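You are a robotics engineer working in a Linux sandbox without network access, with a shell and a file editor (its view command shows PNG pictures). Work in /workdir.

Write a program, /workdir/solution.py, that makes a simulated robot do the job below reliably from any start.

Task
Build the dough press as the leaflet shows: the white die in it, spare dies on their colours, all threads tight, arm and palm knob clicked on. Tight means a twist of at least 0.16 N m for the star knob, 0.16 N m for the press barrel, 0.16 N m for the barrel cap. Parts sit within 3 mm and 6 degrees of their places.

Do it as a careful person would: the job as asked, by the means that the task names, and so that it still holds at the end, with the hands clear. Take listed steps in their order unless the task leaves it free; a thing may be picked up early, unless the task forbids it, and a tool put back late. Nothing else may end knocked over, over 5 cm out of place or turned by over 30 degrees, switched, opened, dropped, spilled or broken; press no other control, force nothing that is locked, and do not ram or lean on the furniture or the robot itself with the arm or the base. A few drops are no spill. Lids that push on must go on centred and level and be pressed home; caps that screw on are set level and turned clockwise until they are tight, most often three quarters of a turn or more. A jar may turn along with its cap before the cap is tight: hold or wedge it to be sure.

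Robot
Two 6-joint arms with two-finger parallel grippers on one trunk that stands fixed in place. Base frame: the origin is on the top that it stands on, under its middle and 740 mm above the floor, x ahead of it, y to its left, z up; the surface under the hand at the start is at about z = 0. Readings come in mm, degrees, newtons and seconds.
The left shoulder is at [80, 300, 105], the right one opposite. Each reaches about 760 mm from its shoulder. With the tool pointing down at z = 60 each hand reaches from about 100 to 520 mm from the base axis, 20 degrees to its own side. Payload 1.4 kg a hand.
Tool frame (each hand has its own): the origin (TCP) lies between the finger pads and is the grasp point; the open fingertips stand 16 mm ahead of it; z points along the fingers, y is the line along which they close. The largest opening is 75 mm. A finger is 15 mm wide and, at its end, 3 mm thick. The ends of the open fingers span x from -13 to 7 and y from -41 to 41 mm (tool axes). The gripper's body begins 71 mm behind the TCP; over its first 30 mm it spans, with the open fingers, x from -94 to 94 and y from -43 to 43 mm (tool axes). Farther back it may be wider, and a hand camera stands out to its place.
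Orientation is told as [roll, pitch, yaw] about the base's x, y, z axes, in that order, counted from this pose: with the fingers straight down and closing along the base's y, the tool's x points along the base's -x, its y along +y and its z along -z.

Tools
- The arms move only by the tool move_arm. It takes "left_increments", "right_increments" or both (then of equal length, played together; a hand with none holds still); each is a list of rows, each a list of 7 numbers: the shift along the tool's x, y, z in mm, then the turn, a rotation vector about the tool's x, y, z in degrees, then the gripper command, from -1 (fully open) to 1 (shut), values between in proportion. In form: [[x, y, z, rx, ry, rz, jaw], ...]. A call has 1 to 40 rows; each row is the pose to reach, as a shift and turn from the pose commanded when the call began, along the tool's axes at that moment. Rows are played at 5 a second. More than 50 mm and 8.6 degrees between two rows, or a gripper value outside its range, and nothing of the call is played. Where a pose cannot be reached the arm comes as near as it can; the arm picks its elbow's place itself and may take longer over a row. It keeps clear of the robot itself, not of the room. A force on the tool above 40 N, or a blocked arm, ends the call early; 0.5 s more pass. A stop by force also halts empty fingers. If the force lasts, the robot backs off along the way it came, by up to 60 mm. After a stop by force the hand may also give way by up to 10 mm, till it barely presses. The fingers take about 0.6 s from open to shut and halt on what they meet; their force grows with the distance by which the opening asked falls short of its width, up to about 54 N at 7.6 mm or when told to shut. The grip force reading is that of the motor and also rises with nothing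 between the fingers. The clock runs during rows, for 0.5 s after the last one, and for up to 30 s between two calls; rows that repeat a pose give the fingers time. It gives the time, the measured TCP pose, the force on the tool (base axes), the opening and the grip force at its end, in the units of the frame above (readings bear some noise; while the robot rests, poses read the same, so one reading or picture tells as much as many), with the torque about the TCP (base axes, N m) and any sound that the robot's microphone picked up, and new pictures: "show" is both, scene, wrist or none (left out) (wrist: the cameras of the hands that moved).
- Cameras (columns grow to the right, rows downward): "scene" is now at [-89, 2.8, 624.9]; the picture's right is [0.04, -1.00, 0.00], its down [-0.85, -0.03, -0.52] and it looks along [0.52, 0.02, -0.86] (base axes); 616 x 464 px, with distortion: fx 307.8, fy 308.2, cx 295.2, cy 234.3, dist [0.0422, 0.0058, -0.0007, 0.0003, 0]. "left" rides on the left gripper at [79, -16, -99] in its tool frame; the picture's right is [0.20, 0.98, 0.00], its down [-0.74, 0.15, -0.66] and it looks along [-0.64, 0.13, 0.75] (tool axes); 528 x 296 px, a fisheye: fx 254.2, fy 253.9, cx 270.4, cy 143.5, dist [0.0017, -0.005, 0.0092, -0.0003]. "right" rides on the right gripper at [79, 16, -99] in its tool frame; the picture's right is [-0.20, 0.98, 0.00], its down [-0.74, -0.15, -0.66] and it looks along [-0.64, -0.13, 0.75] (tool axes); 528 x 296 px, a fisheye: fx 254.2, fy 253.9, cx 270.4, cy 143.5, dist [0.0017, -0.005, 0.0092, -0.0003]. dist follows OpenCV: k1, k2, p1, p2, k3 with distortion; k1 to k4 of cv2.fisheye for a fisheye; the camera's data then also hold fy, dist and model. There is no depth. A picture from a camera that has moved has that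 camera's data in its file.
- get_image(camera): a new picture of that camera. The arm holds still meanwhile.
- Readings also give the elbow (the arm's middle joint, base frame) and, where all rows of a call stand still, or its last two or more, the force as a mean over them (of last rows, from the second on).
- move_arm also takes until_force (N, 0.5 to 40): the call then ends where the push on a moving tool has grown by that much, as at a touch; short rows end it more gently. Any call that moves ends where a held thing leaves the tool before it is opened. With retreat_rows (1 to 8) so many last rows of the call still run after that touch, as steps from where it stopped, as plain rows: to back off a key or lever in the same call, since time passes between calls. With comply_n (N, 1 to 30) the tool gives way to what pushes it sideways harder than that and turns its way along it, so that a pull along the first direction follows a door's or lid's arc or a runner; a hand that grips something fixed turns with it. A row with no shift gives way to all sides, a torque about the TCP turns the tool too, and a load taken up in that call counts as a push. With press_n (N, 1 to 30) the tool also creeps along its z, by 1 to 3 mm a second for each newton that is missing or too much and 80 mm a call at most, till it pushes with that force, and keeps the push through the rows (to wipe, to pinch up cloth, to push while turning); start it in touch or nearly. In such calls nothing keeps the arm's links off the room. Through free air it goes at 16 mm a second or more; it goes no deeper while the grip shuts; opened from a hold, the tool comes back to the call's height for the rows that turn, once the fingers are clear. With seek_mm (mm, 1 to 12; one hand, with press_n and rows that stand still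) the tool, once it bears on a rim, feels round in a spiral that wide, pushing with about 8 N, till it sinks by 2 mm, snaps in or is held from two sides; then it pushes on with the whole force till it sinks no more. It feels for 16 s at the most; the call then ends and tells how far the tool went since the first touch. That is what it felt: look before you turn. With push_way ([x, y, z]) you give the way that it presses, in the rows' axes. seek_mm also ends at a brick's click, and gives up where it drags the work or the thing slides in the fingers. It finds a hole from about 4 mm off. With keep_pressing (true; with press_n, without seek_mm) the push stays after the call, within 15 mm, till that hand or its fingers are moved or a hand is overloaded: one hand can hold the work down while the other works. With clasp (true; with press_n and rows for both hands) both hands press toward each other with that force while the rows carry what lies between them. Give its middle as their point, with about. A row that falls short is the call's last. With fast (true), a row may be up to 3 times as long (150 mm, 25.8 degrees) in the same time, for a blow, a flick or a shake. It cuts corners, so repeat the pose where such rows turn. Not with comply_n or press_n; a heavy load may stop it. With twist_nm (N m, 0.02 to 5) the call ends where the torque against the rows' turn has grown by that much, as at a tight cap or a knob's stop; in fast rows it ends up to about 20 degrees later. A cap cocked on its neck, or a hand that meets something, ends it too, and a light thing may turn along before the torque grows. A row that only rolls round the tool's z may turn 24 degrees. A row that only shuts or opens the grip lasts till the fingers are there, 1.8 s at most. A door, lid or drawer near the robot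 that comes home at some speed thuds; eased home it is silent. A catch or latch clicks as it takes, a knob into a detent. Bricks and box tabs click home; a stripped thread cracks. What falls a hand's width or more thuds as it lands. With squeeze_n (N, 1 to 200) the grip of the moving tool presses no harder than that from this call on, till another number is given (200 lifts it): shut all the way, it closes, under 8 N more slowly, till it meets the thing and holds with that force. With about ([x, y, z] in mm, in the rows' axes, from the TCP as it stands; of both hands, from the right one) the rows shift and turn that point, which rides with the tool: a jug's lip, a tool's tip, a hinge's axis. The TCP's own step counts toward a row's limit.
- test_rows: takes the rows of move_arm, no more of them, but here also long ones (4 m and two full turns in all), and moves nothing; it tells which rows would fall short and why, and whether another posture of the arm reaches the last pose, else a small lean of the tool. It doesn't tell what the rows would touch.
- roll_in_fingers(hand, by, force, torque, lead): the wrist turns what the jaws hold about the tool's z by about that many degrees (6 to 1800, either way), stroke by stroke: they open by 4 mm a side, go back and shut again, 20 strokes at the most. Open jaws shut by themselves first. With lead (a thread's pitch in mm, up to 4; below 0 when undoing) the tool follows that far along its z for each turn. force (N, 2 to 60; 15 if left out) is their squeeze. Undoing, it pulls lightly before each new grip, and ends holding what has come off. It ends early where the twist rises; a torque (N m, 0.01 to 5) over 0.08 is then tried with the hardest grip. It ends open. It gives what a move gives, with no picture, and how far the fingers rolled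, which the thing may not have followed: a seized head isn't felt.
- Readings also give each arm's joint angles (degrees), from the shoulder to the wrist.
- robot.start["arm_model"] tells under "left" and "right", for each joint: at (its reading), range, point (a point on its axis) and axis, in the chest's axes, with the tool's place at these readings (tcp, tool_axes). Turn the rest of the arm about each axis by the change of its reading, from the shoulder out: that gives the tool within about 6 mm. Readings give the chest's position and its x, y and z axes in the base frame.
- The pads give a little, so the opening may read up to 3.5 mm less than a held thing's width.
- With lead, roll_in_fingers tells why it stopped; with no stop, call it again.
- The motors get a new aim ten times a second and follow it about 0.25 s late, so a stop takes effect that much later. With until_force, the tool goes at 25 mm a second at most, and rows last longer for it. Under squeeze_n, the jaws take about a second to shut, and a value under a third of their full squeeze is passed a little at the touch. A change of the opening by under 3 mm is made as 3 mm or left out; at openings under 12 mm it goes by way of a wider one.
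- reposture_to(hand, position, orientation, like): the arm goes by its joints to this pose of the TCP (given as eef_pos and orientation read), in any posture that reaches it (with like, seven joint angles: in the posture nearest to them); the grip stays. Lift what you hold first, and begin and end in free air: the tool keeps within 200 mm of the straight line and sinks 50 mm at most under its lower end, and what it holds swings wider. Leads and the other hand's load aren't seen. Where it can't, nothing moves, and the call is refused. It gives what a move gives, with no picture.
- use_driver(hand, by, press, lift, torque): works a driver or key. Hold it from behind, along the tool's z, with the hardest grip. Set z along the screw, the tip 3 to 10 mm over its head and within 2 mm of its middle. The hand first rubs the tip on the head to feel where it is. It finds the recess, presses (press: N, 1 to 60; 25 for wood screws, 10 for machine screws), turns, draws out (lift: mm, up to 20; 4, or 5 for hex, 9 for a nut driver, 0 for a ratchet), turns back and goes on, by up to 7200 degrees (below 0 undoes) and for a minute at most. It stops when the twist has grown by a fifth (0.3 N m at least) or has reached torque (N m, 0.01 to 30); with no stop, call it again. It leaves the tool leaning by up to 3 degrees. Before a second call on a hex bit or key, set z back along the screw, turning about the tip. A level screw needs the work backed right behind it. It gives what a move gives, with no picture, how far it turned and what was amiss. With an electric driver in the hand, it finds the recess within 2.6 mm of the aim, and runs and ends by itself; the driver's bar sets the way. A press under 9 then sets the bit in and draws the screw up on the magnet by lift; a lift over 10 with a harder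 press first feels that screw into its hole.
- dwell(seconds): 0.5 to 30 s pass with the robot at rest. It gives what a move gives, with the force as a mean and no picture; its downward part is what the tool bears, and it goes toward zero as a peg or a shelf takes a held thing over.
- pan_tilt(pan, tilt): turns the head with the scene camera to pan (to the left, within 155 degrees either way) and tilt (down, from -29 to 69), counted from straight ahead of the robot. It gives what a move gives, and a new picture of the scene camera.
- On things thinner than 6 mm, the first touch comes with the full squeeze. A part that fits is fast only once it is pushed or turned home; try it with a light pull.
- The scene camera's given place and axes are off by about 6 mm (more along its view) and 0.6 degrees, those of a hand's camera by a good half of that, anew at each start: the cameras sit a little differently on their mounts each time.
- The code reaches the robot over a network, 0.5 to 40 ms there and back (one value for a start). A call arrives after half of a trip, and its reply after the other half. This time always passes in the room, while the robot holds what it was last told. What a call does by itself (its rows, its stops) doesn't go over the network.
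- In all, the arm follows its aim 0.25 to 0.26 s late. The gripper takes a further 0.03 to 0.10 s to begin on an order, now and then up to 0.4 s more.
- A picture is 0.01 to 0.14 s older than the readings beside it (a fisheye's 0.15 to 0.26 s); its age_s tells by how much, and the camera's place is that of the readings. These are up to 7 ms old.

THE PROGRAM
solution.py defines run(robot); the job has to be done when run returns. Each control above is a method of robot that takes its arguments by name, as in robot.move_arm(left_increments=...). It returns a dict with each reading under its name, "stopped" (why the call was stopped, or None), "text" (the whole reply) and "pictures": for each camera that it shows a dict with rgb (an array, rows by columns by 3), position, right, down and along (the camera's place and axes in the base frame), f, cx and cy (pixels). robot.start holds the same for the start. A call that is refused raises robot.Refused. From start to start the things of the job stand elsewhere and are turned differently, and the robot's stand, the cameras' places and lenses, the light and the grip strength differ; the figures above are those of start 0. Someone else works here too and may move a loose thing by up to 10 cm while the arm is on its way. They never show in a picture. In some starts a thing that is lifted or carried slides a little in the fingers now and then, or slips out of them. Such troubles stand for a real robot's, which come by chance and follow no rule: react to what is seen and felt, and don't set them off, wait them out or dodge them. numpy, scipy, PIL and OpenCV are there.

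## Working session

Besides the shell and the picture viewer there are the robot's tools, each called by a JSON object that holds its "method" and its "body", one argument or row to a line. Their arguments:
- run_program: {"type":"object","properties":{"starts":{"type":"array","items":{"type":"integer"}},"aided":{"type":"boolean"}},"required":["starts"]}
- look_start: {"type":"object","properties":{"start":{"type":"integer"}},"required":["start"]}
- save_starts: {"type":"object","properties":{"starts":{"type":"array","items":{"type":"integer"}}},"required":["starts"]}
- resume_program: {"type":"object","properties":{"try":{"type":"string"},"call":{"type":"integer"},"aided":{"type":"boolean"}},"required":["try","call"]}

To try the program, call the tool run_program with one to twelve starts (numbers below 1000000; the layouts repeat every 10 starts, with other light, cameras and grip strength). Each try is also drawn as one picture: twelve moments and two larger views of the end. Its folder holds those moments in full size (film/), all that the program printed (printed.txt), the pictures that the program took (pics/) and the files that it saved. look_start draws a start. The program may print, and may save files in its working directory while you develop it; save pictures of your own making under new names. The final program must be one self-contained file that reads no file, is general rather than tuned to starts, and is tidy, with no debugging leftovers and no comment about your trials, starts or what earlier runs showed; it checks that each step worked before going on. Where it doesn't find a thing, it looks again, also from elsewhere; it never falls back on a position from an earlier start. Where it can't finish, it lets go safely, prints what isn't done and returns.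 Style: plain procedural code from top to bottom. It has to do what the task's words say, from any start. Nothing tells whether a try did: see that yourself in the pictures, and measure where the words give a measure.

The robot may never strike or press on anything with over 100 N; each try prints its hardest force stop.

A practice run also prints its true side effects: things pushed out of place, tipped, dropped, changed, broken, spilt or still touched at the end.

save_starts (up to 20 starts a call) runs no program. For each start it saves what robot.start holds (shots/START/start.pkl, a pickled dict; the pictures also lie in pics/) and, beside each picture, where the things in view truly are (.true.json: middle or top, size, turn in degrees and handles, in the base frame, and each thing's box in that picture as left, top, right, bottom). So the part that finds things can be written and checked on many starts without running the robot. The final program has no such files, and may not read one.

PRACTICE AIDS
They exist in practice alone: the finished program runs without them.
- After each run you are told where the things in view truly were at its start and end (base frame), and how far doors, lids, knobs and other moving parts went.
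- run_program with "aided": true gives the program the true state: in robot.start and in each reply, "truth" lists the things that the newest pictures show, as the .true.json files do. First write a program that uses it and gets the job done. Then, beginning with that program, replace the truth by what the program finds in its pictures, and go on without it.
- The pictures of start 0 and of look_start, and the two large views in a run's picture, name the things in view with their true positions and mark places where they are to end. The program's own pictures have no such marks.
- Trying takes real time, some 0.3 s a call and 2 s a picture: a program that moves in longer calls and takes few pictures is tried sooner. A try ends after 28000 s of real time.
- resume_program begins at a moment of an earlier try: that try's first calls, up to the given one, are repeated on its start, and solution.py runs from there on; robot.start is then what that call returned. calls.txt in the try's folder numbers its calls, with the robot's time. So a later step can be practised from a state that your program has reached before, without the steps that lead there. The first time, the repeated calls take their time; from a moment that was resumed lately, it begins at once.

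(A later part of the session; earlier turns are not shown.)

```bash
cd /workdir; wc -l src/*.py; cat src/10_geometry.py src/20_shapes.py
```

```text
  129 src/10_geometry.py
  160 src/20_shapes.py
  171 src/30_vision.py
  160 src/40_belief.py
   73 src/45_look.py
  251 src/47_find.py
  112 src/50_room.py
  145 src/55_motion.py
  165 src/60_plan.py
  115 src/65_seek.py
  264 src/70_handle.py
  120 src/80_run.py
 1865 total
"""Builds the dough press: the left hand assembles, the right hand passes parts over.

Lengths are in mm, angles in degrees, poses are 4 x 4 matrices in the base frame.
"""
import itertools

import cv2
import numpy as np
from numpy.linalg import inv, norm
from scipy.spatial import ConvexHull, cKDTree
from scipy.spatial.transform import Rotation

JOB = {}


# ---------------------------------------------------------------- poses

def shift(x=0.0, y=0.0, z=0.0):
    x, y, z = np.broadcast_arrays(x, y, z)
    T = np.tile(np.eye(4), x.shape + (1, 1))
    T[..., 0, 3], T[..., 1, 3], T[..., 2, 3] = x, y, z
    return T


def turn(axis, degrees):
    i = ('xyz'.index(axis) + 1) % 3
    j = (i + 1) % 3
    a = np.radians(degrees)
    T = np.tile(np.eye(4), np.shape(a) + (1, 1))
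    T[..., i, i] = T[..., j, j] = np.cos(a)
    T[..., j, i], T[..., i, j] = np.sin(a), -np.sin(a)
    return T


def apply(T, points):
    return points @ np.swapaxes(T[..., :3, :3], -1, -2) + T[..., None, :3, 3]


def unit(v):
    return v / np.maximum(norm(v, axis=-1, keepdims=True), 1e-9)


def angle(y, x):
    return np.degrees(np.arctan2(y, x))


def twist(v):
    """The pose given by a shift and a rotation vector."""
    v = np.asarray(v, float)
    T = shift(v[..., 0], v[..., 1], v[..., 2])
    T[..., :3, :3] = Rotation.from_rotvec(v[..., 3:], degrees=True).as_matrix()
    return T


def untwist(T):
    return np.concatenate([T[..., :3, 3], Rotation.from_matrix(T[..., :3, :3]).as_rotvec(degrees=True)], -1)


def adjoint(T):
    """Carries a small twist in the frame T over to the frame that T is given in."""
    A = np.zeros((6, 6))
    A[:3, :3] = A[3:, 3:] = T[:3, :3]
    A[:3, 3:] = np.radians(np.cross(T[:3, 3], T[:3, :3].T).T)
    return A


def spread(mm, degrees):
    return np.diag(np.r_[np.broadcast_to(mm, 3), np.broadcast_to(degrees, 3)] ** 2.0)


def lean(T):
    """The angle between a pose's z axis and the vertical."""
    return angle(np.hypot(T[..., 0, 2], T[..., 1, 2]), T[..., 2, 2])


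DOWN = np.diag([-1.0, 1.0, -1.0, 1.0])


# ---------------------------------------------------------------- arm kinematics

SIDE = {'left': 1.0, 'right': -1.0}
SHOULDER, UPPER_ARM, FOREARM, FOREARM_RISE, WRIST, PALM, FINGER_OFFSET = 20.0, 264.0, 245.0, 60.0, 74.0, 166.1, 44.3
LOWEST = np.array([-95.0, -60.0, 26.0, -80.0, 15.0, -112.0])
HIGHEST = np.array([125.0, 105.0, 165.0, 83.0, 165.0, 112.0])


def link_frames(hand, q):
    """The frames of the six joints and of the tool."""
    s, q = SIDE[hand], np.asarray(q, float)
    steps = (shift(60, 300 * s, 105) @ turn('z', -s * q[..., 0]), shift(SHOULDER) @ turn('y', q[..., 1]),
             shift(z=UPPER_ARM) @ turn('y', q[..., 2]), shift(-FOREARM_RISE, 0, FOREARM) @ turn('y', q[..., 3]),
             shift(z=WRIST) @ turn('x', s * (90 - q[..., 4])), turn('z', -s * q[..., 5]), shift(FINGER_OFFSET, 0, PALM))
    return list(itertools.accumulate(steps, np.matmul))


def forward(hand, q):
    return link_frames(hand, q)[-1]


def inverse(hand, T):
    """Joint angles for tool poses; the elbow comes out straight where a pose is too far."""
    s = SIDE[hand]
    T = shift(-60, -300 * s, -105) @ T @ shift(-FINGER_OFFSET, 0, -PALM)
    swing = angle(T[..., 1, 3], T[..., 0, 3])
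    T = shift(-SHOULDER) @ turn('z', -swing) @ T
    pitch = angle(T[..., 0, 2], T[..., 2, 2]) % 360
    aside = -np.degrees(np.arcsin(np.clip(T[..., 1, 2], -1, 1)))
    rest = turn('x', -aside) @ turn('y', -pitch) @ T
    x = T[..., 0, 3] - WRIST * np.sin(np.radians(pitch))
    z = T[..., 2, 3] - WRIST * np.cos(np.radians(pitch))
    length = np.hypot(FOREARM, FOREARM_RISE)
    bend = np.arccos(np.clip((x * x + z * z - UPPER_ARM ** 2 - length ** 2) / (2 * UPPER_ARM * length), -1, 1))
    upper = angle(x, z) - angle(length * np.sin(bend), UPPER_ARM + length * np.cos(bend))
    elbow = np.degrees(bend) + angle(FOREARM_RISE, FOREARM)
    return np.stack([-s * swing, upper, elbow, pitch - upper - elbow, 90 - s * aside,
                     -s * angle(rest[..., 1, 0], rest[..., 0, 0])], -1)


def joint_twists(hand, q):
    """The tool's twist in the base frame per degree of each joint, and each joint's lever to the hand's weight."""
    frames = link_frames(hand, q)
    s = SIDE[hand]
    axes = np.array([F[:3, k] * sign for F, k, sign in zip(frames, (2, 1, 1, 1, 0, 2), (-s, 1, 1, 1, -s, -s))])
    points = np.array([F[:3, 3] for F in frames[:6]])
    weight = apply(frames[-1], np.array([[-20.0, 0, -85]]))
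    levers = (axes * np.cross(weight - points, [0, 0, -0.001])).sum(1)
    return np.c_[np.radians(np.cross(points, axes)), axes].T, levers


# ---------------------------------------------------------------- shapes
# A shape has edges (point, direction, radius of rounding, weight) to match with pictures, and convex solids
# (sign, planes, cylinder) that hide things and are in the way.

def ring(r, z, x=0.0, y=0.0, weight=1.0):
    a = np.linspace(0, 2 * np.pi, int(max(12, 2.2 * r)), endpoint=False)
    c, s, o = np.cos(a), np.sin(a), np.zeros_like(a)
    return np.c_[x + r * c, y + r * s, z + o, -s, c, o, o, o + weight]


def line(p, q, weight=1.0, radius=0.0, gap=3.0):
    p, q = np.array(p, float), np.array(q, float)
    n = int(max(2, norm(q - p) / gap))
    along = (np.arange(n)[:, None] + 0.5) / n
    return np.c_[p + along * (q - p), np.tile(unit(q - p), (n, 1)), np.full(n, radius), np.full(n, weight)]


def flanks(r, z0, z1, x=0.0, y=0.0, weight=1.0):
    return np.vstack([line((x, y, z0), (x, y, z1), weight, k) for k in (r, -r)])


def corners(a, b, x=0.0, y=0.0):
    return [(x + a, y + b), (x - a, y + b), (x - a, y - b), (x + a, y - b)]


def outline(points, z, weight=1.0, gap=3.0):
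    return np.vstack([line((*points[k - 1], z), (*points[k], z), weight, gap=gap) for k in range(len(points))])


def uprights(points, z0, z1, weight=1.0):
    return np.vstack([line((*p, z0), (*p, z1), weight) for p in points])


def drum(r, z0, z1, x=0.0, y=0.0, sign=1):
    return sign, np.array([[0, 0, 1, -z1], [0, 0, -1, z0]], float), (x, y, r)


def hull(points, sign=1):
    return sign, np.unique(ConvexHull(points).equations.round(6), axis=0), None


def prism(points, z0, z1, sign=1):
    return hull([(*p, z) for p in points for z in (z0, z1)], sign)


def shape(edges, solids):
    edges = np.vstack(edges)
    middle = (edges[:, :3].min(0) + edges[:, :3].max(0)) / 2
    size = (norm(edges[:, :3] - middle, axis=1) + abs(edges[:, 6])).max()
    return {'edges': edges, 'solids': solids, 'middle': middle, 'size': size, 'hides itself': True}


def distance(solids, points):
    """How far points lie outside the solids; below 0 inside."""
    out = np.full(points.shape[:-1], np.inf)
    for sign, planes, cylinder in solids:
        d = (points @ planes[:, :3].T + planes[:, 3]).max(-1)
        if cylinder:
            d = np.maximum(d, np.hypot(points[..., 0] - cylinder[0], points[..., 1] - cylinder[1]) - cylinder[2])
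        out = np.minimum(out, d) if sign > 0 else np.maximum(out, -d)
    return out


def blocked(solids, points, eye, grown):
    """Which points the solids, grown by so much, hide from the eye."""
    way = unit(eye - points)
    probes = []
    for sign, planes, cylinder in solids:
        if sign < 0:
            continue
        slope = way @ planes[:, :3].T + 1e-9
        t = -(points @ planes[:, :3].T + planes[:, 3] - grown) / slope
        near, far = np.where(slope < 0, t, 0.6).max(1), np.where(slope > 0, t, np.inf).min(1)
        if cylinder:
            p, d = points[:, :2] - cylinder[:2], way[:, :2]
            a, b = (d * d).sum(1) + 1e-9, (p * d).sum(1)
            root = np.sqrt(np.maximum(b * b - a * ((p * p).sum(1) - (cylinder[2] + grown) ** 2), 0))
            near, far = np.maximum(near, (-b - root) / a), np.minimum(far, (root - b) / a)
        probes += [np.maximum(near, 0.6) + 0.1, far - 0.1]
    t = np.clip(np.stack(probes, 1), 0.6, norm(eye - points, axis=1, keepdims=True))
    return (distance(solids, points[:, None] + t[..., None] * way[:, None]) < grown).any(1)


POCKETS = {'red die': -99.0, 'yellow die': -33.0, 'green die': 33.0, 'blue die': 99.0}
POCKET_ROW, POST, PRESS_AXIS, PIN_BLOCK = -42.0, (-60.0, 36.0), (30.0, 36.0), (112.0, 45.0)
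PLATE_TOP, POCKET_FLOOR, POST_TOP, TENON_TOP, STUD_TOP, BLOCK_TOP = 16.0, 12.0, 93.5, 105.3, 120.0, 38.0


def stand_shape():
    edges = [outline(corners(134, 74), PLATE_TOP, 0.7, 5), ring(27.1, PLATE_TOP, *PRESS_AXIS),
             ring(2.3, BLOCK_TOP, *PIN_BLOCK), flanks(3.75, TENON_TOP, STUD_TOP - 2, *POST)]
    solids = [prism(corners(134, 74), 0, PLATE_TOP), drum(27.1, POCKET_FLOOR, 30, *PRESS_AXIS, -1)]
    for x in POCKETS.values():
        edges += [ring(16.8, 12.1, x, POCKET_ROW, 2), ring(23.85, PLATE_TOP, x, POCKET_ROW)]
        solids.append(drum(23.85, POCKET_FLOOR, 30, x, POCKET_ROW, -1))
    for place, half, z0, z1 in ((POST, 11.5, PLATE_TOP, POST_TOP), (POST, 6.85, POST_TOP, TENON_TOP),
                                (PIN_BLOCK, 8.85, PLATE_TOP, BLOCK_TOP)):
        square = corners(half, half, *place)
        edges += [uprights(square, z0, z1), outline(square, z1), outline(square, z0, 0.5)]
        solids.append(prism(square, 0, z1))
    return shape(edges, solids + [drum(3.75, 0, STUD_TOP, *POST)])


def arm_shape():
    block, bar = corners(15.8, 15.8), corners(21.5, 10.8, 37.3)
    edges = [ring(26.8, 19.7, 90), ring(23.4, 19.7, 90), ring(26.8, 11.5, 90), ring(33, 11.5, 90), ring(33, 0, 90, 0, 0.5),
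             ring(18.7, 14.8, 90), ring(23.4, 14.8, 90, 0, 0.5), ring(18.7, 0, 90, 0, 0.5), outline(block, 11.5, 1.5),
             outline(block, 0, 0.7), uprights(block, 0, 11.5, 0.5), outline(corners(7.35, 7.35), 11.5, 2, 2.5)]
    edges += [line((15.8, y, z), (59, y, z), weight) for y in (10.8, -10.8) for z, weight in ((11.3, 1.5), (0.5, 0.7))]
    solids = [drum(33, 0, 11.5, 90), drum(26.8, 0, 19.7, 90), prism(block, 0, 11.5), prism(bar, 0.5, 11.3),
              drum(23.4, 14.8, 30, 90, 0, -1), drum(18.7, -1, 30, 90, 0, -1), prism(corners(7.35, 7.35), -1, 30, -1)]
    return shape(edges, solids)


def hand_shape(opening):
    edges, solids = [], [prism(corners(54, 50, -42), -130, -66)]
    for s in (1, -1):
        tip = [(x, y, 15.1) for x in (6.7, -5.9) for y in (0, 2.7)]
        knee = [(7.4, 7.1, -12.6), (9.3, 0, -12.6), (-26.1, 0, -12.6), (-26.1, 5, -12.6)]
        root = [(9, 30, -50), (14.5, 30, -70), (14.5, 0, -70), (-90, 0, -62), (-90, 26, -62)]
        slider = [(x, y, z) for x in (16, -60) for y in (-30, 30) for z in (-60, -70)]
        ends = [(-5.9, 0, 15), (-34.4, 0, -24), (6.7, 2.7, 15.1), (7.4, 7.1, -12.6), (7.4, 18.6, -40), (6.7, 0, 15.1)]
        tip, knee, root, slider, ends = ((np.array(p) + (0, opening / 2, 0)) * (1, s, 1) for p in (tip, knee, root, slider, ends))
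        solids += [hull(np.r_[tip, knee]), hull(np.r_[knee, root]), hull(slider)]
        edges += [line(ends[a], ends[b], gap=2.5) for a, b in ((0, 1), (2, 3), (3, 4), (5, 0), (5, 2))]
    return {**shape(edges, solids), 'size': 400.0, 'hides itself': False}


def leaflet_shape():
    sheet = [(-96, -210, 0), (-96, 210, 0), (38, 210, 265), (38, -210, 265)]
    return shape([line(sheet[k - 1], sheet[k], gap=8) for k in range(4)], [hull(sheet + [(97, -210, 0), (97, 210, 0)])])


STAR = np.array([(16.85 + 1.15 * np.cos(6 * a)) * np.array([np.cos(a), np.sin(a)]) for a in np.radians(np.arange(0, 360, 15))])
DIE = shape([ring(22.6, 11.1), ring(22.5, 0.5, weight=0.7), flanks(23, 2, 10)], [drum(22.5, 0.5, 11.1)])
BOARD = shape([outline(corners(125, 125), 8, gap=6)], [prism(corners(125, 125), 0, 8)])
SHAPES = {
    'stand': stand_shape(), 'leaflet': leaflet_shape(), 'left board': BOARD, 'right board': BOARD,
    'holder': shape([ring(22, 30), ring(22, 0)], [drum(22, 0, 30)]),
    'red die': DIE, 'yellow die': DIE, 'green die': DIE, 'blue die': DIE, 'white die': DIE,
    'cleaning pin': shape([ring(6.5, 61), ring(6.5, 21.5), flanks(6.5, 21.5, 61), flanks(1.5, 0, 21, weight=0.4)],
                          [drum(6.5, 21.5, 61), drum(1.5, 0, 22)]),
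    'drip cup': shape([ring(26, 33.7), ring(23.9, 33.7), ring(26, 1, weight=0.5), ring(23.9, 3, weight=0.4), flanks(26, 1, 33)],
                      [drum(26, 0, 33.7), drum(23.9, 3, 40, sign=-1)]),
    'press arm': arm_shape(),
    'star knob': shape([outline(STAR, 19), outline(STAR, 5, 0.7), ring(3.9, 19), ring(10.5, 0), flanks(10.5, 0, 5)]
                       + [flanks(5, 5, 19, *(lobe * 13 / 18)) for lobe in STAR[::4]], [prism(STAR[::4], 5, 19), drum(10.5, 0, 6)]),
    'barrel': shape([ring(30, 0), ring(27.9, 0, weight=0.5), ring(30, 12), flanks(30, 0, 12), flanks(26.5, 12, 85),
                     ring(26.5, 85), ring(24.3, 85, weight=0.7)],
                    [drum(30, 0, 12), drum(26.5, 1, 85), drum(24.3, -1, 90, sign=-1), drum(27.9, -1, 8, sign=-1)]),
    'plunger': shape([ring(23, 10), ring(23, 0, weight=0.5), flanks(23, 0, 10), flanks(4.9, 10, 115), ring(4.9, 115), ring(4.9, 10)],
                     [drum(23, 0, 10), drum(4.9, 0, 115)]),
    'barrel cap': shape([ring(30.2, 16), ring(5.45, 16), ring(30.2, 0, weight=0.6), flanks(30.2, 0, 16)],
                        [drum(30, 0, 16), drum(5.45, -1, 20, sign=-1)]),
    'palm knob': shape([ring(20.1, 17.5), ring(20.1, 29), flanks(20.1, 17.5, 29), ring(14.5, 34, weight=0.4), ring(11.7, 0),
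                        flanks(11.7, 0, 17.5)], [drum(20, 17.5, 29), drum(17, 18, 31.5), drum(14.5, 18, 34), drum(11.7, 0, 18)]),
}
FLAT = ('left board', 'right board', 'holder')
```

```bash
cd /workdir; cat src/30_vision.py src/40_belief.py src/45_look.py
```

```text
# ---------------------------------------------------------------- matching shapes with pictures
# Here a pose T is that of a shape in the camera's frame, and its uncertainty that of a twist in the shape's own frame.

def project(picture, points):
    k = picture['dist']
    if picture['model'] == 'fisheye':
        r = np.maximum(np.hypot(points[..., 0], points[..., 1]), 1e-9)
        a = np.arctan2(r, points[..., 2])
        scale = a * (1 + a ** 2 * (k[0] + a ** 2 * (k[1] + a ** 2 * (k[2] + a ** 2 * k[3])))) / r
        x, y = points[..., 0] * scale, points[..., 1] * scale
    else:
        depth = np.maximum(points[..., 2], 1e-3)
        x, y = points[..., 0] / depth, points[..., 1] / depth
        r = np.minimum(x * x + y * y, 9.0)
        scale = 1 + r * (k[0] + r * (k[1] + r * k[4]))
        x, y = x * scale + 2 * k[2] * x * y + k[3] * (r + 2 * x * x), y * scale + 2 * k[3] * x * y + k[2] * (r + 2 * y * y)
    return np.stack([picture['f'] * x + picture['cx'], picture['fy'] * y + picture['cy']], -1)


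def in_frame(picture, pixels):
    height, width = picture['rgb'].shape[:2]
    inside = ((pixels > 4) & (pixels < (width - 5, height - 5))).all(-1)
    if picture['model'] == 'fisheye':
        inside &= norm(pixels - (picture['cx'], picture['cy']), axis=-1) < 1.03 * picture['f']
    return inside


def edge_points(form, T):
    """The shape's edge points, those on roundings moved to the outline as the camera sees it."""
    points, ways, radius = form['edges'][:, :3], form['edges'][:, 3:6], form['edges'][:, 6:7]
    sight = inv(T)[:3, 3] - points
    sight -= ways * (sight * ways).sum(1, keepdims=True)
    c = np.clip(radius / (norm(sight, axis=1, keepdims=True) + 1e-9), -1, 1)
    return points + radius * (unit(sight) * c + np.cross(ways, unit(sight)) * np.sqrt(1 - c * c))


def unhidden(points, others):
    """Which points (in the camera's frame) none of the other shapes hides."""
    free = np.ones(len(points), bool)
    for form, T, grown in others:
        middle = apply(T, form['middle'][None])[0]
        near = np.flatnonzero(free & (norm(np.cross(unit(points), middle), axis=1) < form['size'] + grown))
        if len(near):
            free[near] = ~blocked(form['solids'], apply(inv(T), points[near]), inv(T)[:3, 3], grown)
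    return free


def shaded(eye, points, centres, radii):
    """Which points the balls hide from the eye."""
    way, off = (points - eye)[..., None, :], centres - eye[..., None, :]
    along = np.clip((off * way).sum(-1) / (way * way).sum(-1), 0, 1)
    return (norm(along[..., None] * way - off, axis=-1) < radii).any(-1)


def visible(picture, form, T, others):
    points = apply(T, edge_points(form, T))
    index = np.flatnonzero(in_frame(picture, project(picture, points)) & (points[:, 2] > 10))
    index = index[~shaded(np.zeros(3), points[index], *picture['arms'])]
    return index[unhidden(points[index], [(form, T, -0.15)] * form['hides itself'] + others)]


def edge_normals(picture, form, T, index):
    points = edge_points(form, T)[index]
    pixels = project(picture, apply(T, points))
    way = unit(project(picture, apply(T, points + 0.2 * form['edges'][index, 3:6])) - pixels)
    return points, pixels, np.c_[-way[:, 1], way[:, 0]]


def prepare(picture):
    """Adds to a picture its brightness and colour channels and the strength of its edges in eight directions."""
    smooth = cv2.GaussianBlur(picture['rgb'].astype(np.float32), (0, 0), 0.6)
    channels = smooth @ np.array([[0.33, 0.34, 0.33], [1, -1, 0], [0.5, 0.5, -1]], np.float32).T
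    level = cv2.GaussianBlur(channels[..., 0], (0, 0), 2.5) + 25
    gx, gy = (cv2.Sobel(channels, -1, k, 1 - k, scale=1 / 8) / level[..., None] for k in (1, 0))
    even, odd = (gx * gx - gy * gy).sum(-1), 2 * (gx * gy).sum(-1)
    power = np.hypot(even, odd) + 1e-9
    ridges = [power / (power + FAINT ** 2) * (0.5 + 0.5 * (even * np.cos(a) + odd * np.sin(a)) / power) ** 4
              for a in np.arange(8, dtype=np.float32) * np.pi / 4]
    return {**picture, 'smooth': smooth, 'channels': channels, 'level': level, 'ridges': {0: np.array(ridges)}}


def ridge_maps(picture, width):
    if width not in picture['ridges']:
        disc = cv2.getStructuringElement(cv2.MORPH_ELLIPSE, (int(width) | 1,) * 2)
        maps = np.array([cv2.GaussianBlur(cv2.dilate(m, disc), (0, 0), 0.7 * width) for m in picture['ridges'][0]])
        picture['ridges'][width] = maps - 0.6 * maps.mean(0)
    return picture['ridges'][width]


def search(picture, form, T, cov, others, count):
    """The poses around T whose edges fall best on the picture's, by random search from coarse to fine."""
    index = visible(picture, form, T, others)
    if len(index) < 12:
        return []
    index = index[::max(1, len(index) // 90)]
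    points, pixels, normals = edge_normals(picture, form, T, index)
    facing = np.round(angle(normals[:, 1], normals[:, 0]) / 22.5).astype(int) % 8
    weights = form['edges'][index, 7] / form['edges'][index, 7].sum()
    root = np.linalg.cholesky(cov + 1e-8 * np.eye(6))
    random = np.random.default_rng(0)

    def seen_at(draws):
        return project(picture, apply(T @ twist(draws @ root.T), points))

    def merit(draws, width):
        at = np.clip(np.round(seen_at(draws)), 0, np.array(picture['level'].shape[::-1]) - 1).astype(int)
        return ridge_maps(picture, width)[facing, at[..., 1], at[..., 0]] @ weights - 0.002 * (draws ** 2).sum(1)

    draws = random.normal(size=(count, 6))
    wander = np.sqrt(((seen_at(draws[:40]) - pixels) ** 2).sum(-1).mean()) + 1e-6
    widths = [w for w in (6, 4, 2.5, 1.5, 1) if w <= max(1.5, wander / 2.5)]
    draws = draws[np.argsort(-merit(draws, widths[0]))[:12]]
    for width in widths:
        for _ in range(3):
            steps = random.normal(size=(len(draws), 20, 6)) * random.uniform(0.3, 1.3, (len(draws), 20, 1))
            steps[:, 0] = 0
            tries = draws[:, None] + steps * min(0.7, 1.3 * width / wander)
            merits = merit(tries.reshape(-1, 6), width).reshape(len(draws), -1)
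            draws = tries[np.arange(len(draws)), merits.argmax(1)]
        draws = draws[np.argsort(-merits.max(1))[:max(3, len(draws) * 2 // 3)]]
    return list(T @ twist(draws[:2] @ root.T))


FAINT = 0.04
ACROSS = np.arange(-6, 6.01, 0.5)


def nearest_edges(picture, pixels, normals, reach):
    """For each pixel, how far along its normal the picture has an edge, and how clear that is."""
    profiles = 0
    for k in (-1, 0, 1):
        at = (pixels + k * normals[:, ::-1] * (1, -1))[:, None] + normals[:, None] * ACROSS[:, None]
        profiles += cv2.remap(picture['channels'], at.astype(np.float32), None, cv2.INTER_CUBIC, borderMode=cv2.BORDER_REPLICATE)
    level = cv2.remap(picture['level'], pixels[:, None].astype(np.float32), None, cv2.INTER_LINEAR, borderMode=cv2.BORDER_REPLICATE)
    slope = norm(profiles[:, 2:] - profiles[:, :-2], axis=-1) / (3 * level)
    before, here, after = slope[:, :-2], slope[:, 1:-1], slope[:, 2:]
    peak = (here >= before) & (here > after)
    offset = ACROSS[2:-2] + 0.25 * peak * (before - after) / np.minimum(before - 2 * here + after, -1e-6)
    clear = peak * here ** 2 / (here ** 2 + FAINT ** 2)
    best = np.arange(len(pixels)), (clear * np.sqrt(here) * np.exp(-0.5 * (offset / reach) ** 2)).argmax(1)
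    return offset[best], clear[best]


def refine(picture, form, T, expected, cov, others):
    """Draws the shape's edges on to the picture's; gives the pose, how well it matches and what it tells."""
    prior = inv(cov + 1e-8 * np.eye(6))
    for k, reach in enumerate((2.5, 2.0, 1.5, 1.2, 1.0, 0.8, 0.8)):
        if k in (0, 3):
            index = visible(picture, form, T, others)
            if len(index) < 12:
                return None
        points, pixels, normals = edge_normals(picture, form, T, index)
        offset, clear = nearest_edges(picture, pixels, normals, reach)
        slopes = np.stack([((project(picture, apply(T, points + 0.01 * e)) - pixels) * normals).sum(1) * 100 for e in np.eye(3)], 1)
        slopes = np.c_[slopes, np.radians(np.cross(points, slopes))]
        weights = form['edges'][index, 7]
        trusted = slopes.T * (weights * clear / (1 + (offset / (0.7 * reach)) ** 2) ** 2 / 0.5)
        information, pull = trusted @ slopes, trusted @ offset
        away = untwist(inv(expected) @ T)
        step = np.linalg.solve(information + prior, pull - prior @ away)
        T = T @ twist(step)
    hits = clear * np.exp(-0.5 * (offset / 0.8) ** 2)
    return {'pose': T, 'information': information, 'pull': pull - information @ step, 'match': hits @ weights / weights.sum(),
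            'amount': weights.sum(), 'strain': away @ prior @ away, 'pixels': pixels, 'hits': hits}


def fit(picture, form, T, cov, others, count=800):
    fits = [refine(picture, form, start, T, cov, others) for start in search(picture, form, T, cov, others, count) + [T]]
    return max(filter(None, fits), key=lambda f: f['match'] * f['amount'] ** 0.3 * (1 - 0.004 * f['strain']), default=None)


# ---------------------------------------------------------------- what is known
# One Kalman filter holds the arms' errors and the poses of cameras and things. Each pose is given in the frame of
# what the thing is on (None: the table), and has six rows of the covariance.

BENDS = np.array([0, 0, 0, 0, 0, 0, 0, 0.8, 0.8, 3, 4, 0, -0.22, -0.04, -0.03, -0.04, -0.14, -0.12])
BEND_DOUBT = np.array([2, 1.5, 1.5, 2, 2, 2.5, 0, 1, 1, 2, 2, 0, 0.05, 0.03, 0.03, 0.04, 0.04, 0.04])
WOBBLE = spread(0.5, 0.18)
MOUNT = spread((2.5, 2.5, 4.5), 0.35)
NUDGED = spread((3, 3, 0.2), (0.2, 0.2, 3))
SLID = spread(4, 5)


def new_rows(cov):
    """Adds rows to the filter and returns their slice."""
    n = len(JOB['cov'])
    JOB['cov'] = np.pad(JOB['cov'], (0, len(cov)))
    JOB['cov'][n:, n:] = cov
    return slice(n, n + len(cov))


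def believe(name, pose, cov, on=None):
    """Sets where a thing is, and forgets what was known of it."""
    rows = JOB['things'][name]['rows'] if name in JOB['things'] else new_rows(cov)
    JOB['cov'][rows] = JOB['cov'][:, rows] = 0
    JOB['cov'][rows, rows] = cov
    JOB['things'][name] = {'pose': pose, 'on': on, 'rows': rows}


def doubt(name, cov):
    rows = JOB['things'][name]['rows']
    JOB['cov'][rows, rows] += cov


def read_pose(hand):
    reading = JOB['reading']
    roll, pitch, yaw = reading[hand + '_orientation']
    return shift(*reading[hand + '_eef_pos']) @ turn('z', yaw) @ turn('y', pitch) @ turn('x', roll) @ DOWN


def given_pose(picture):
    T = shift(*picture['position'])
    left, _, right = np.linalg.svd(np.array([picture['right'], picture['down'], picture['along']]).T)
    T[:3, :3] = left @ right
    return T


def bend_terms(hand, q, strain):
    """What a joint's true angle differs from its motor's by: an offset, sag under the hand's weight, and play."""
    return np.c_[np.eye(6), np.diag(joint_twists(hand, q)[1]), np.diag(np.tanh(np.broadcast_to(strain, 6) / 0.4))]


def posture(hand):
    """The true joint angles."""
    arm = JOB[hand]
    return arm['motors'] + bend_terms(hand, arm['motors'], arm['command'] - arm['motors']) @ arm['bends'] - 0.08 * arm['push']


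def locate(name):
    """A thing's pose, and the twist by which each row of the filter moves it."""
    if name is None:
        return np.eye(4), np.zeros((6, len(JOB['cov'])))
    thing = JOB['things'][name]
    T, slopes = locate(thing['on'])
    if name in SIDE:
        arm, q = JOB[name], posture(name)
        slopes[:, arm['rows']] = adjoint(T) @ joint_twists(name, q)[0] @ bend_terms(name, q, arm['command'] - arm['motors'])
        T = T @ forward(name, q)
    T = T @ thing['pose']
    slopes[:, thing['rows']] += adjoint(T)
    return T, slopes


def where(name):
    if name is None:
        return np.eye(4)
    thing = JOB['things'][name]
    return where(thing['on']) @ (forward(name, posture(name)) @ thing['pose'] if name in SIDE else thing['pose'])


def relative(name, to):
    """A thing's pose in another's frame, the slopes of that pose, and its uncertainty."""
    (T, slopes), (base, base_slopes) = locate(name), locate(to)
    slopes = adjoint(inv(T)) @ (slopes - base_slopes)
    return inv(base) @ T, slopes, slopes @ JOB['cov'] @ slopes.T


def learn(name, to, measured, information, pull=np.zeros(6)):
    """Takes in a measurement of a thing's pose in another's frame."""
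    change = np.zeros(len(JOB['cov']))
    for _ in range(2):
        T, slopes, cov = relative(name, to)
        gain = JOB['cov'] @ slopes.T @ inv(np.eye(6) + information @ cov)
        step = gain @ (information @ (untwist(inv(T) @ measured) + slopes @ change) + pull) - change
        change += step
        for thing in JOB['things'].values():
            thing['pose'] = thing['pose'] @ twist(step[thing['rows']])
        for hand in SIDE:
            JOB[hand]['bends'] = JOB[hand]['bends'] + step[JOB[hand]['rows']]
    cov = JOB['cov'] - gain @ information @ slopes @ JOB['cov']
    JOB['cov'] = (cov + cov.T) / 2


def learn_fit(name, camera, found, coarseness=1.0):
    """Takes in a fit, allowing for what the shapes and pictures are off by."""
    T, middle = found['pose'], form_of(name)['middle']
    far = norm(apply(T, middle[None])) / 150
    carry = adjoint(shift(*middle))
    floor = carry @ spread(0.15 * far * coarseness, 0.15 * coarseness) @ carry.T
    sight = np.r_[unit(middle - inv(T)[:3, 3]), 0, 0, 0]
    soften = inv(np.eye(6) + found['information'] @ (floor + np.outer(sight, sight) * (0.6 * far * coarseness) ** 2))
    learn(name, camera, T, soften @ found['information'], soften @ found['pull'])


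def fade_wobble(hand):
    """The part of the tool's error that no term explains holds only near the posture in which it was seen."""
    arm, tool = JOB[hand], JOB['things'][hand]
    keep = 0.97 * np.exp(-norm(arm['motors'] - arm['seen at']) / 30)
    arm['seen at'] = arm['motors']
    tool['pose'] = twist(keep * untwist(tool['pose']))
    JOB['cov'][tool['rows']] *= keep
    JOB['cov'][:, tool['rows']] *= keep
    doubt(hand, (1 - keep ** 2) * WOBBLE)


def forget_bends(hand, share):
    rows = JOB[hand]['rows']
    JOB['cov'][rows, rows] += np.diag(share * BEND_DOUBT) ** 2


def form_of(name):
    return hand_shape(JOB['reading'][name + '_opening']) if name in SIDE else SHAPES[name]


def known_things():
    return [name for name in SHAPES if not lost(name)]


def covers(eye, but):
    """The shapes that may hide a thing from a camera at this pose."""
    return [(form_of(name), inv(eye) @ where(name), 1.5 if name in SIDE else -0.3)
            for name in known_things() + list(SIDE) if name not in (*but, *FLAT)] + [(TRUNK, inv(eye), 0)]


def start_belief():
    JOB.update({'cov': np.zeros((0, 0)), 'things': {}, 'wood': {}, 'last': {}, 'not at': {}, 'tries': 0, 'done': [],
                'walls': np.array([620.0, 600.0]), 'napkin': np.array([[-5000.0, 0.0]])})
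    for name in SHAPES:
        believe(name, NOWHERE, spread(0, 0))
    for hand in SIDE:
        motors = inverse(hand, read_pose(hand))
        JOB[hand] = {'motors': motors, 'command': motors, 'seen at': motors, 'bends': BENDS, 'sag': np.zeros(6),
                     'rows': new_rows(np.diag(BEND_DOUBT ** 2)), 'opening': 75.0, 'adrift': True, 'push': np.zeros(6)}
        foot = adjoint(shift(60, 300 * SIDE[hand]))
        believe(hand + ' foot', np.eye(4), foot @ spread((1, 1, 2), (0.6, 0.6, 0)) @ foot.T)
        believe(hand, np.eye(4), WOBBLE, hand + ' foot')
        believe(hand + ' camera', inv(read_pose(hand)) @ given_pose(JOB['reading']['pictures'][hand]), MOUNT, hand)
    believe('head', np.eye(4), spread(0, 0))
    believe('scene camera', np.eye(4), spread((5, 5, 9), 0.6), 'head')


# ---------------------------------------------------------------- looking

def arm_shade(hand, count):
    """The first so many balls that cover an arm, in the base frame."""
    centres, radii = arm_balls(hand, posture(hand), 0)
    return apply(where(hand + ' foot'), centres[:count]), radii[:count]


def take_in(camera, picture):
    if camera in SIDE:
        fade_wobble(camera)
    else:
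        JOB['things']['head']['pose'] = given_pose(picture)
    centres, radii = map(np.concatenate, zip(*(arm_shade(hand, LINKS if hand == camera else BULK) for hand in SIDE)))
    return {**prepare(picture), 'camera': camera + ' camera', 'arms': (apply(inv(where(camera + ' camera')), centres), radii)}


def look(camera):
    return take_in(camera, act('get_image', camera=camera)['pictures'][camera])


def match(name, picture, leeway):
    """Fits a thing's shape to a picture near where it is believed to be."""
    T, _, cov = relative(name, picture['camera'])
    return fit(picture, form_of(name), T, 2 * cov + leeway + spread(0.7, 0.5), covers(where(picture['camera']), [name]))


def spot(name, picture, leeways=(0,), least=0.5):
    """Corrects the belief by a picture, allowing in turn for these movements of the thing.

    Tells whether the thing is seen there; None if it is out of sight.
    """
    for leeway in leeways:
        found = match(name, picture, leeway)
        if not found or found['amount'] < 15:
            return None
        if found['match'] > least and found['strain'] < 20:
            doubt(name, leeway)
            learn_fit(name, picture['camera'], found)
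            return True
    return False


def watch(hand, point, subjects, beside=None, near=190, others=None):
    """Brings a hand's camera to where it sees a point between its fingers; best from the side of a camera beside it.

    It leaves room for these postures of the other arm. Tells whether it found such a place.
    """
    turns, slants, rolls, ranges = (a.ravel() for a in np.meshgrid(
        np.arange(0, 360, 12), (25, 40, 55, 70, 84), (-80, -40, 0, 40, 80), near * np.array([1, 1.25, 1.6])))
    mount = JOB['things'][hand + ' camera']['pose']
    poses = (shift(*point) @ turn('z', turns) @ turn('y', -slants) @ DOWN @ turn('z', rolls) @ shift(z=-ranges)
             @ turn('x', 7 * SIDE[hand]) @ turn('y', 28) @ shift(*-mount[:3, 3]))
    q = joints_for(hand, poses)
    able = slack(hand, q) > 3
    if not able.any():
        return False
    q, eyes, ranges = q[able], poses[able] @ mount, ranges[able]
    sights, gaps = unit(point - eyes[:, :3, 3]), room(hand, q, 75, others=others)
    costs = ranges / 50 + (q[:, 5] / 90) ** 2 + (np.maximum(38 - gaps, 0) / 8) ** 2
    marks = point + ring(24, 0)[::6, :3]
    costs += 12 * shaded(eyes[:, None, :3, 3], marks, *arm_shade(other_hand(hand), None)).mean(1)
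    if beside:
        costs += 5 * (sights @ unit(point - where(beside)[:3, 3])) ** 2 + 2 * sights[:, 2] ** 2
    best = [i for i in np.argsort(costs) if gaps[i] > 20][:25]
    if not best:
        return False
    hidden = [1 - unhidden(apply(inv(eye), marks), covers(eye, [*subjects, *SIDE])).mean() for eye in eyes[best]]
    JOB[hand]['opening'] = 75.0
    travel(hand, q[best[np.argmin(costs[best] + 12 * np.array(hidden))]], 3)
    return True
```

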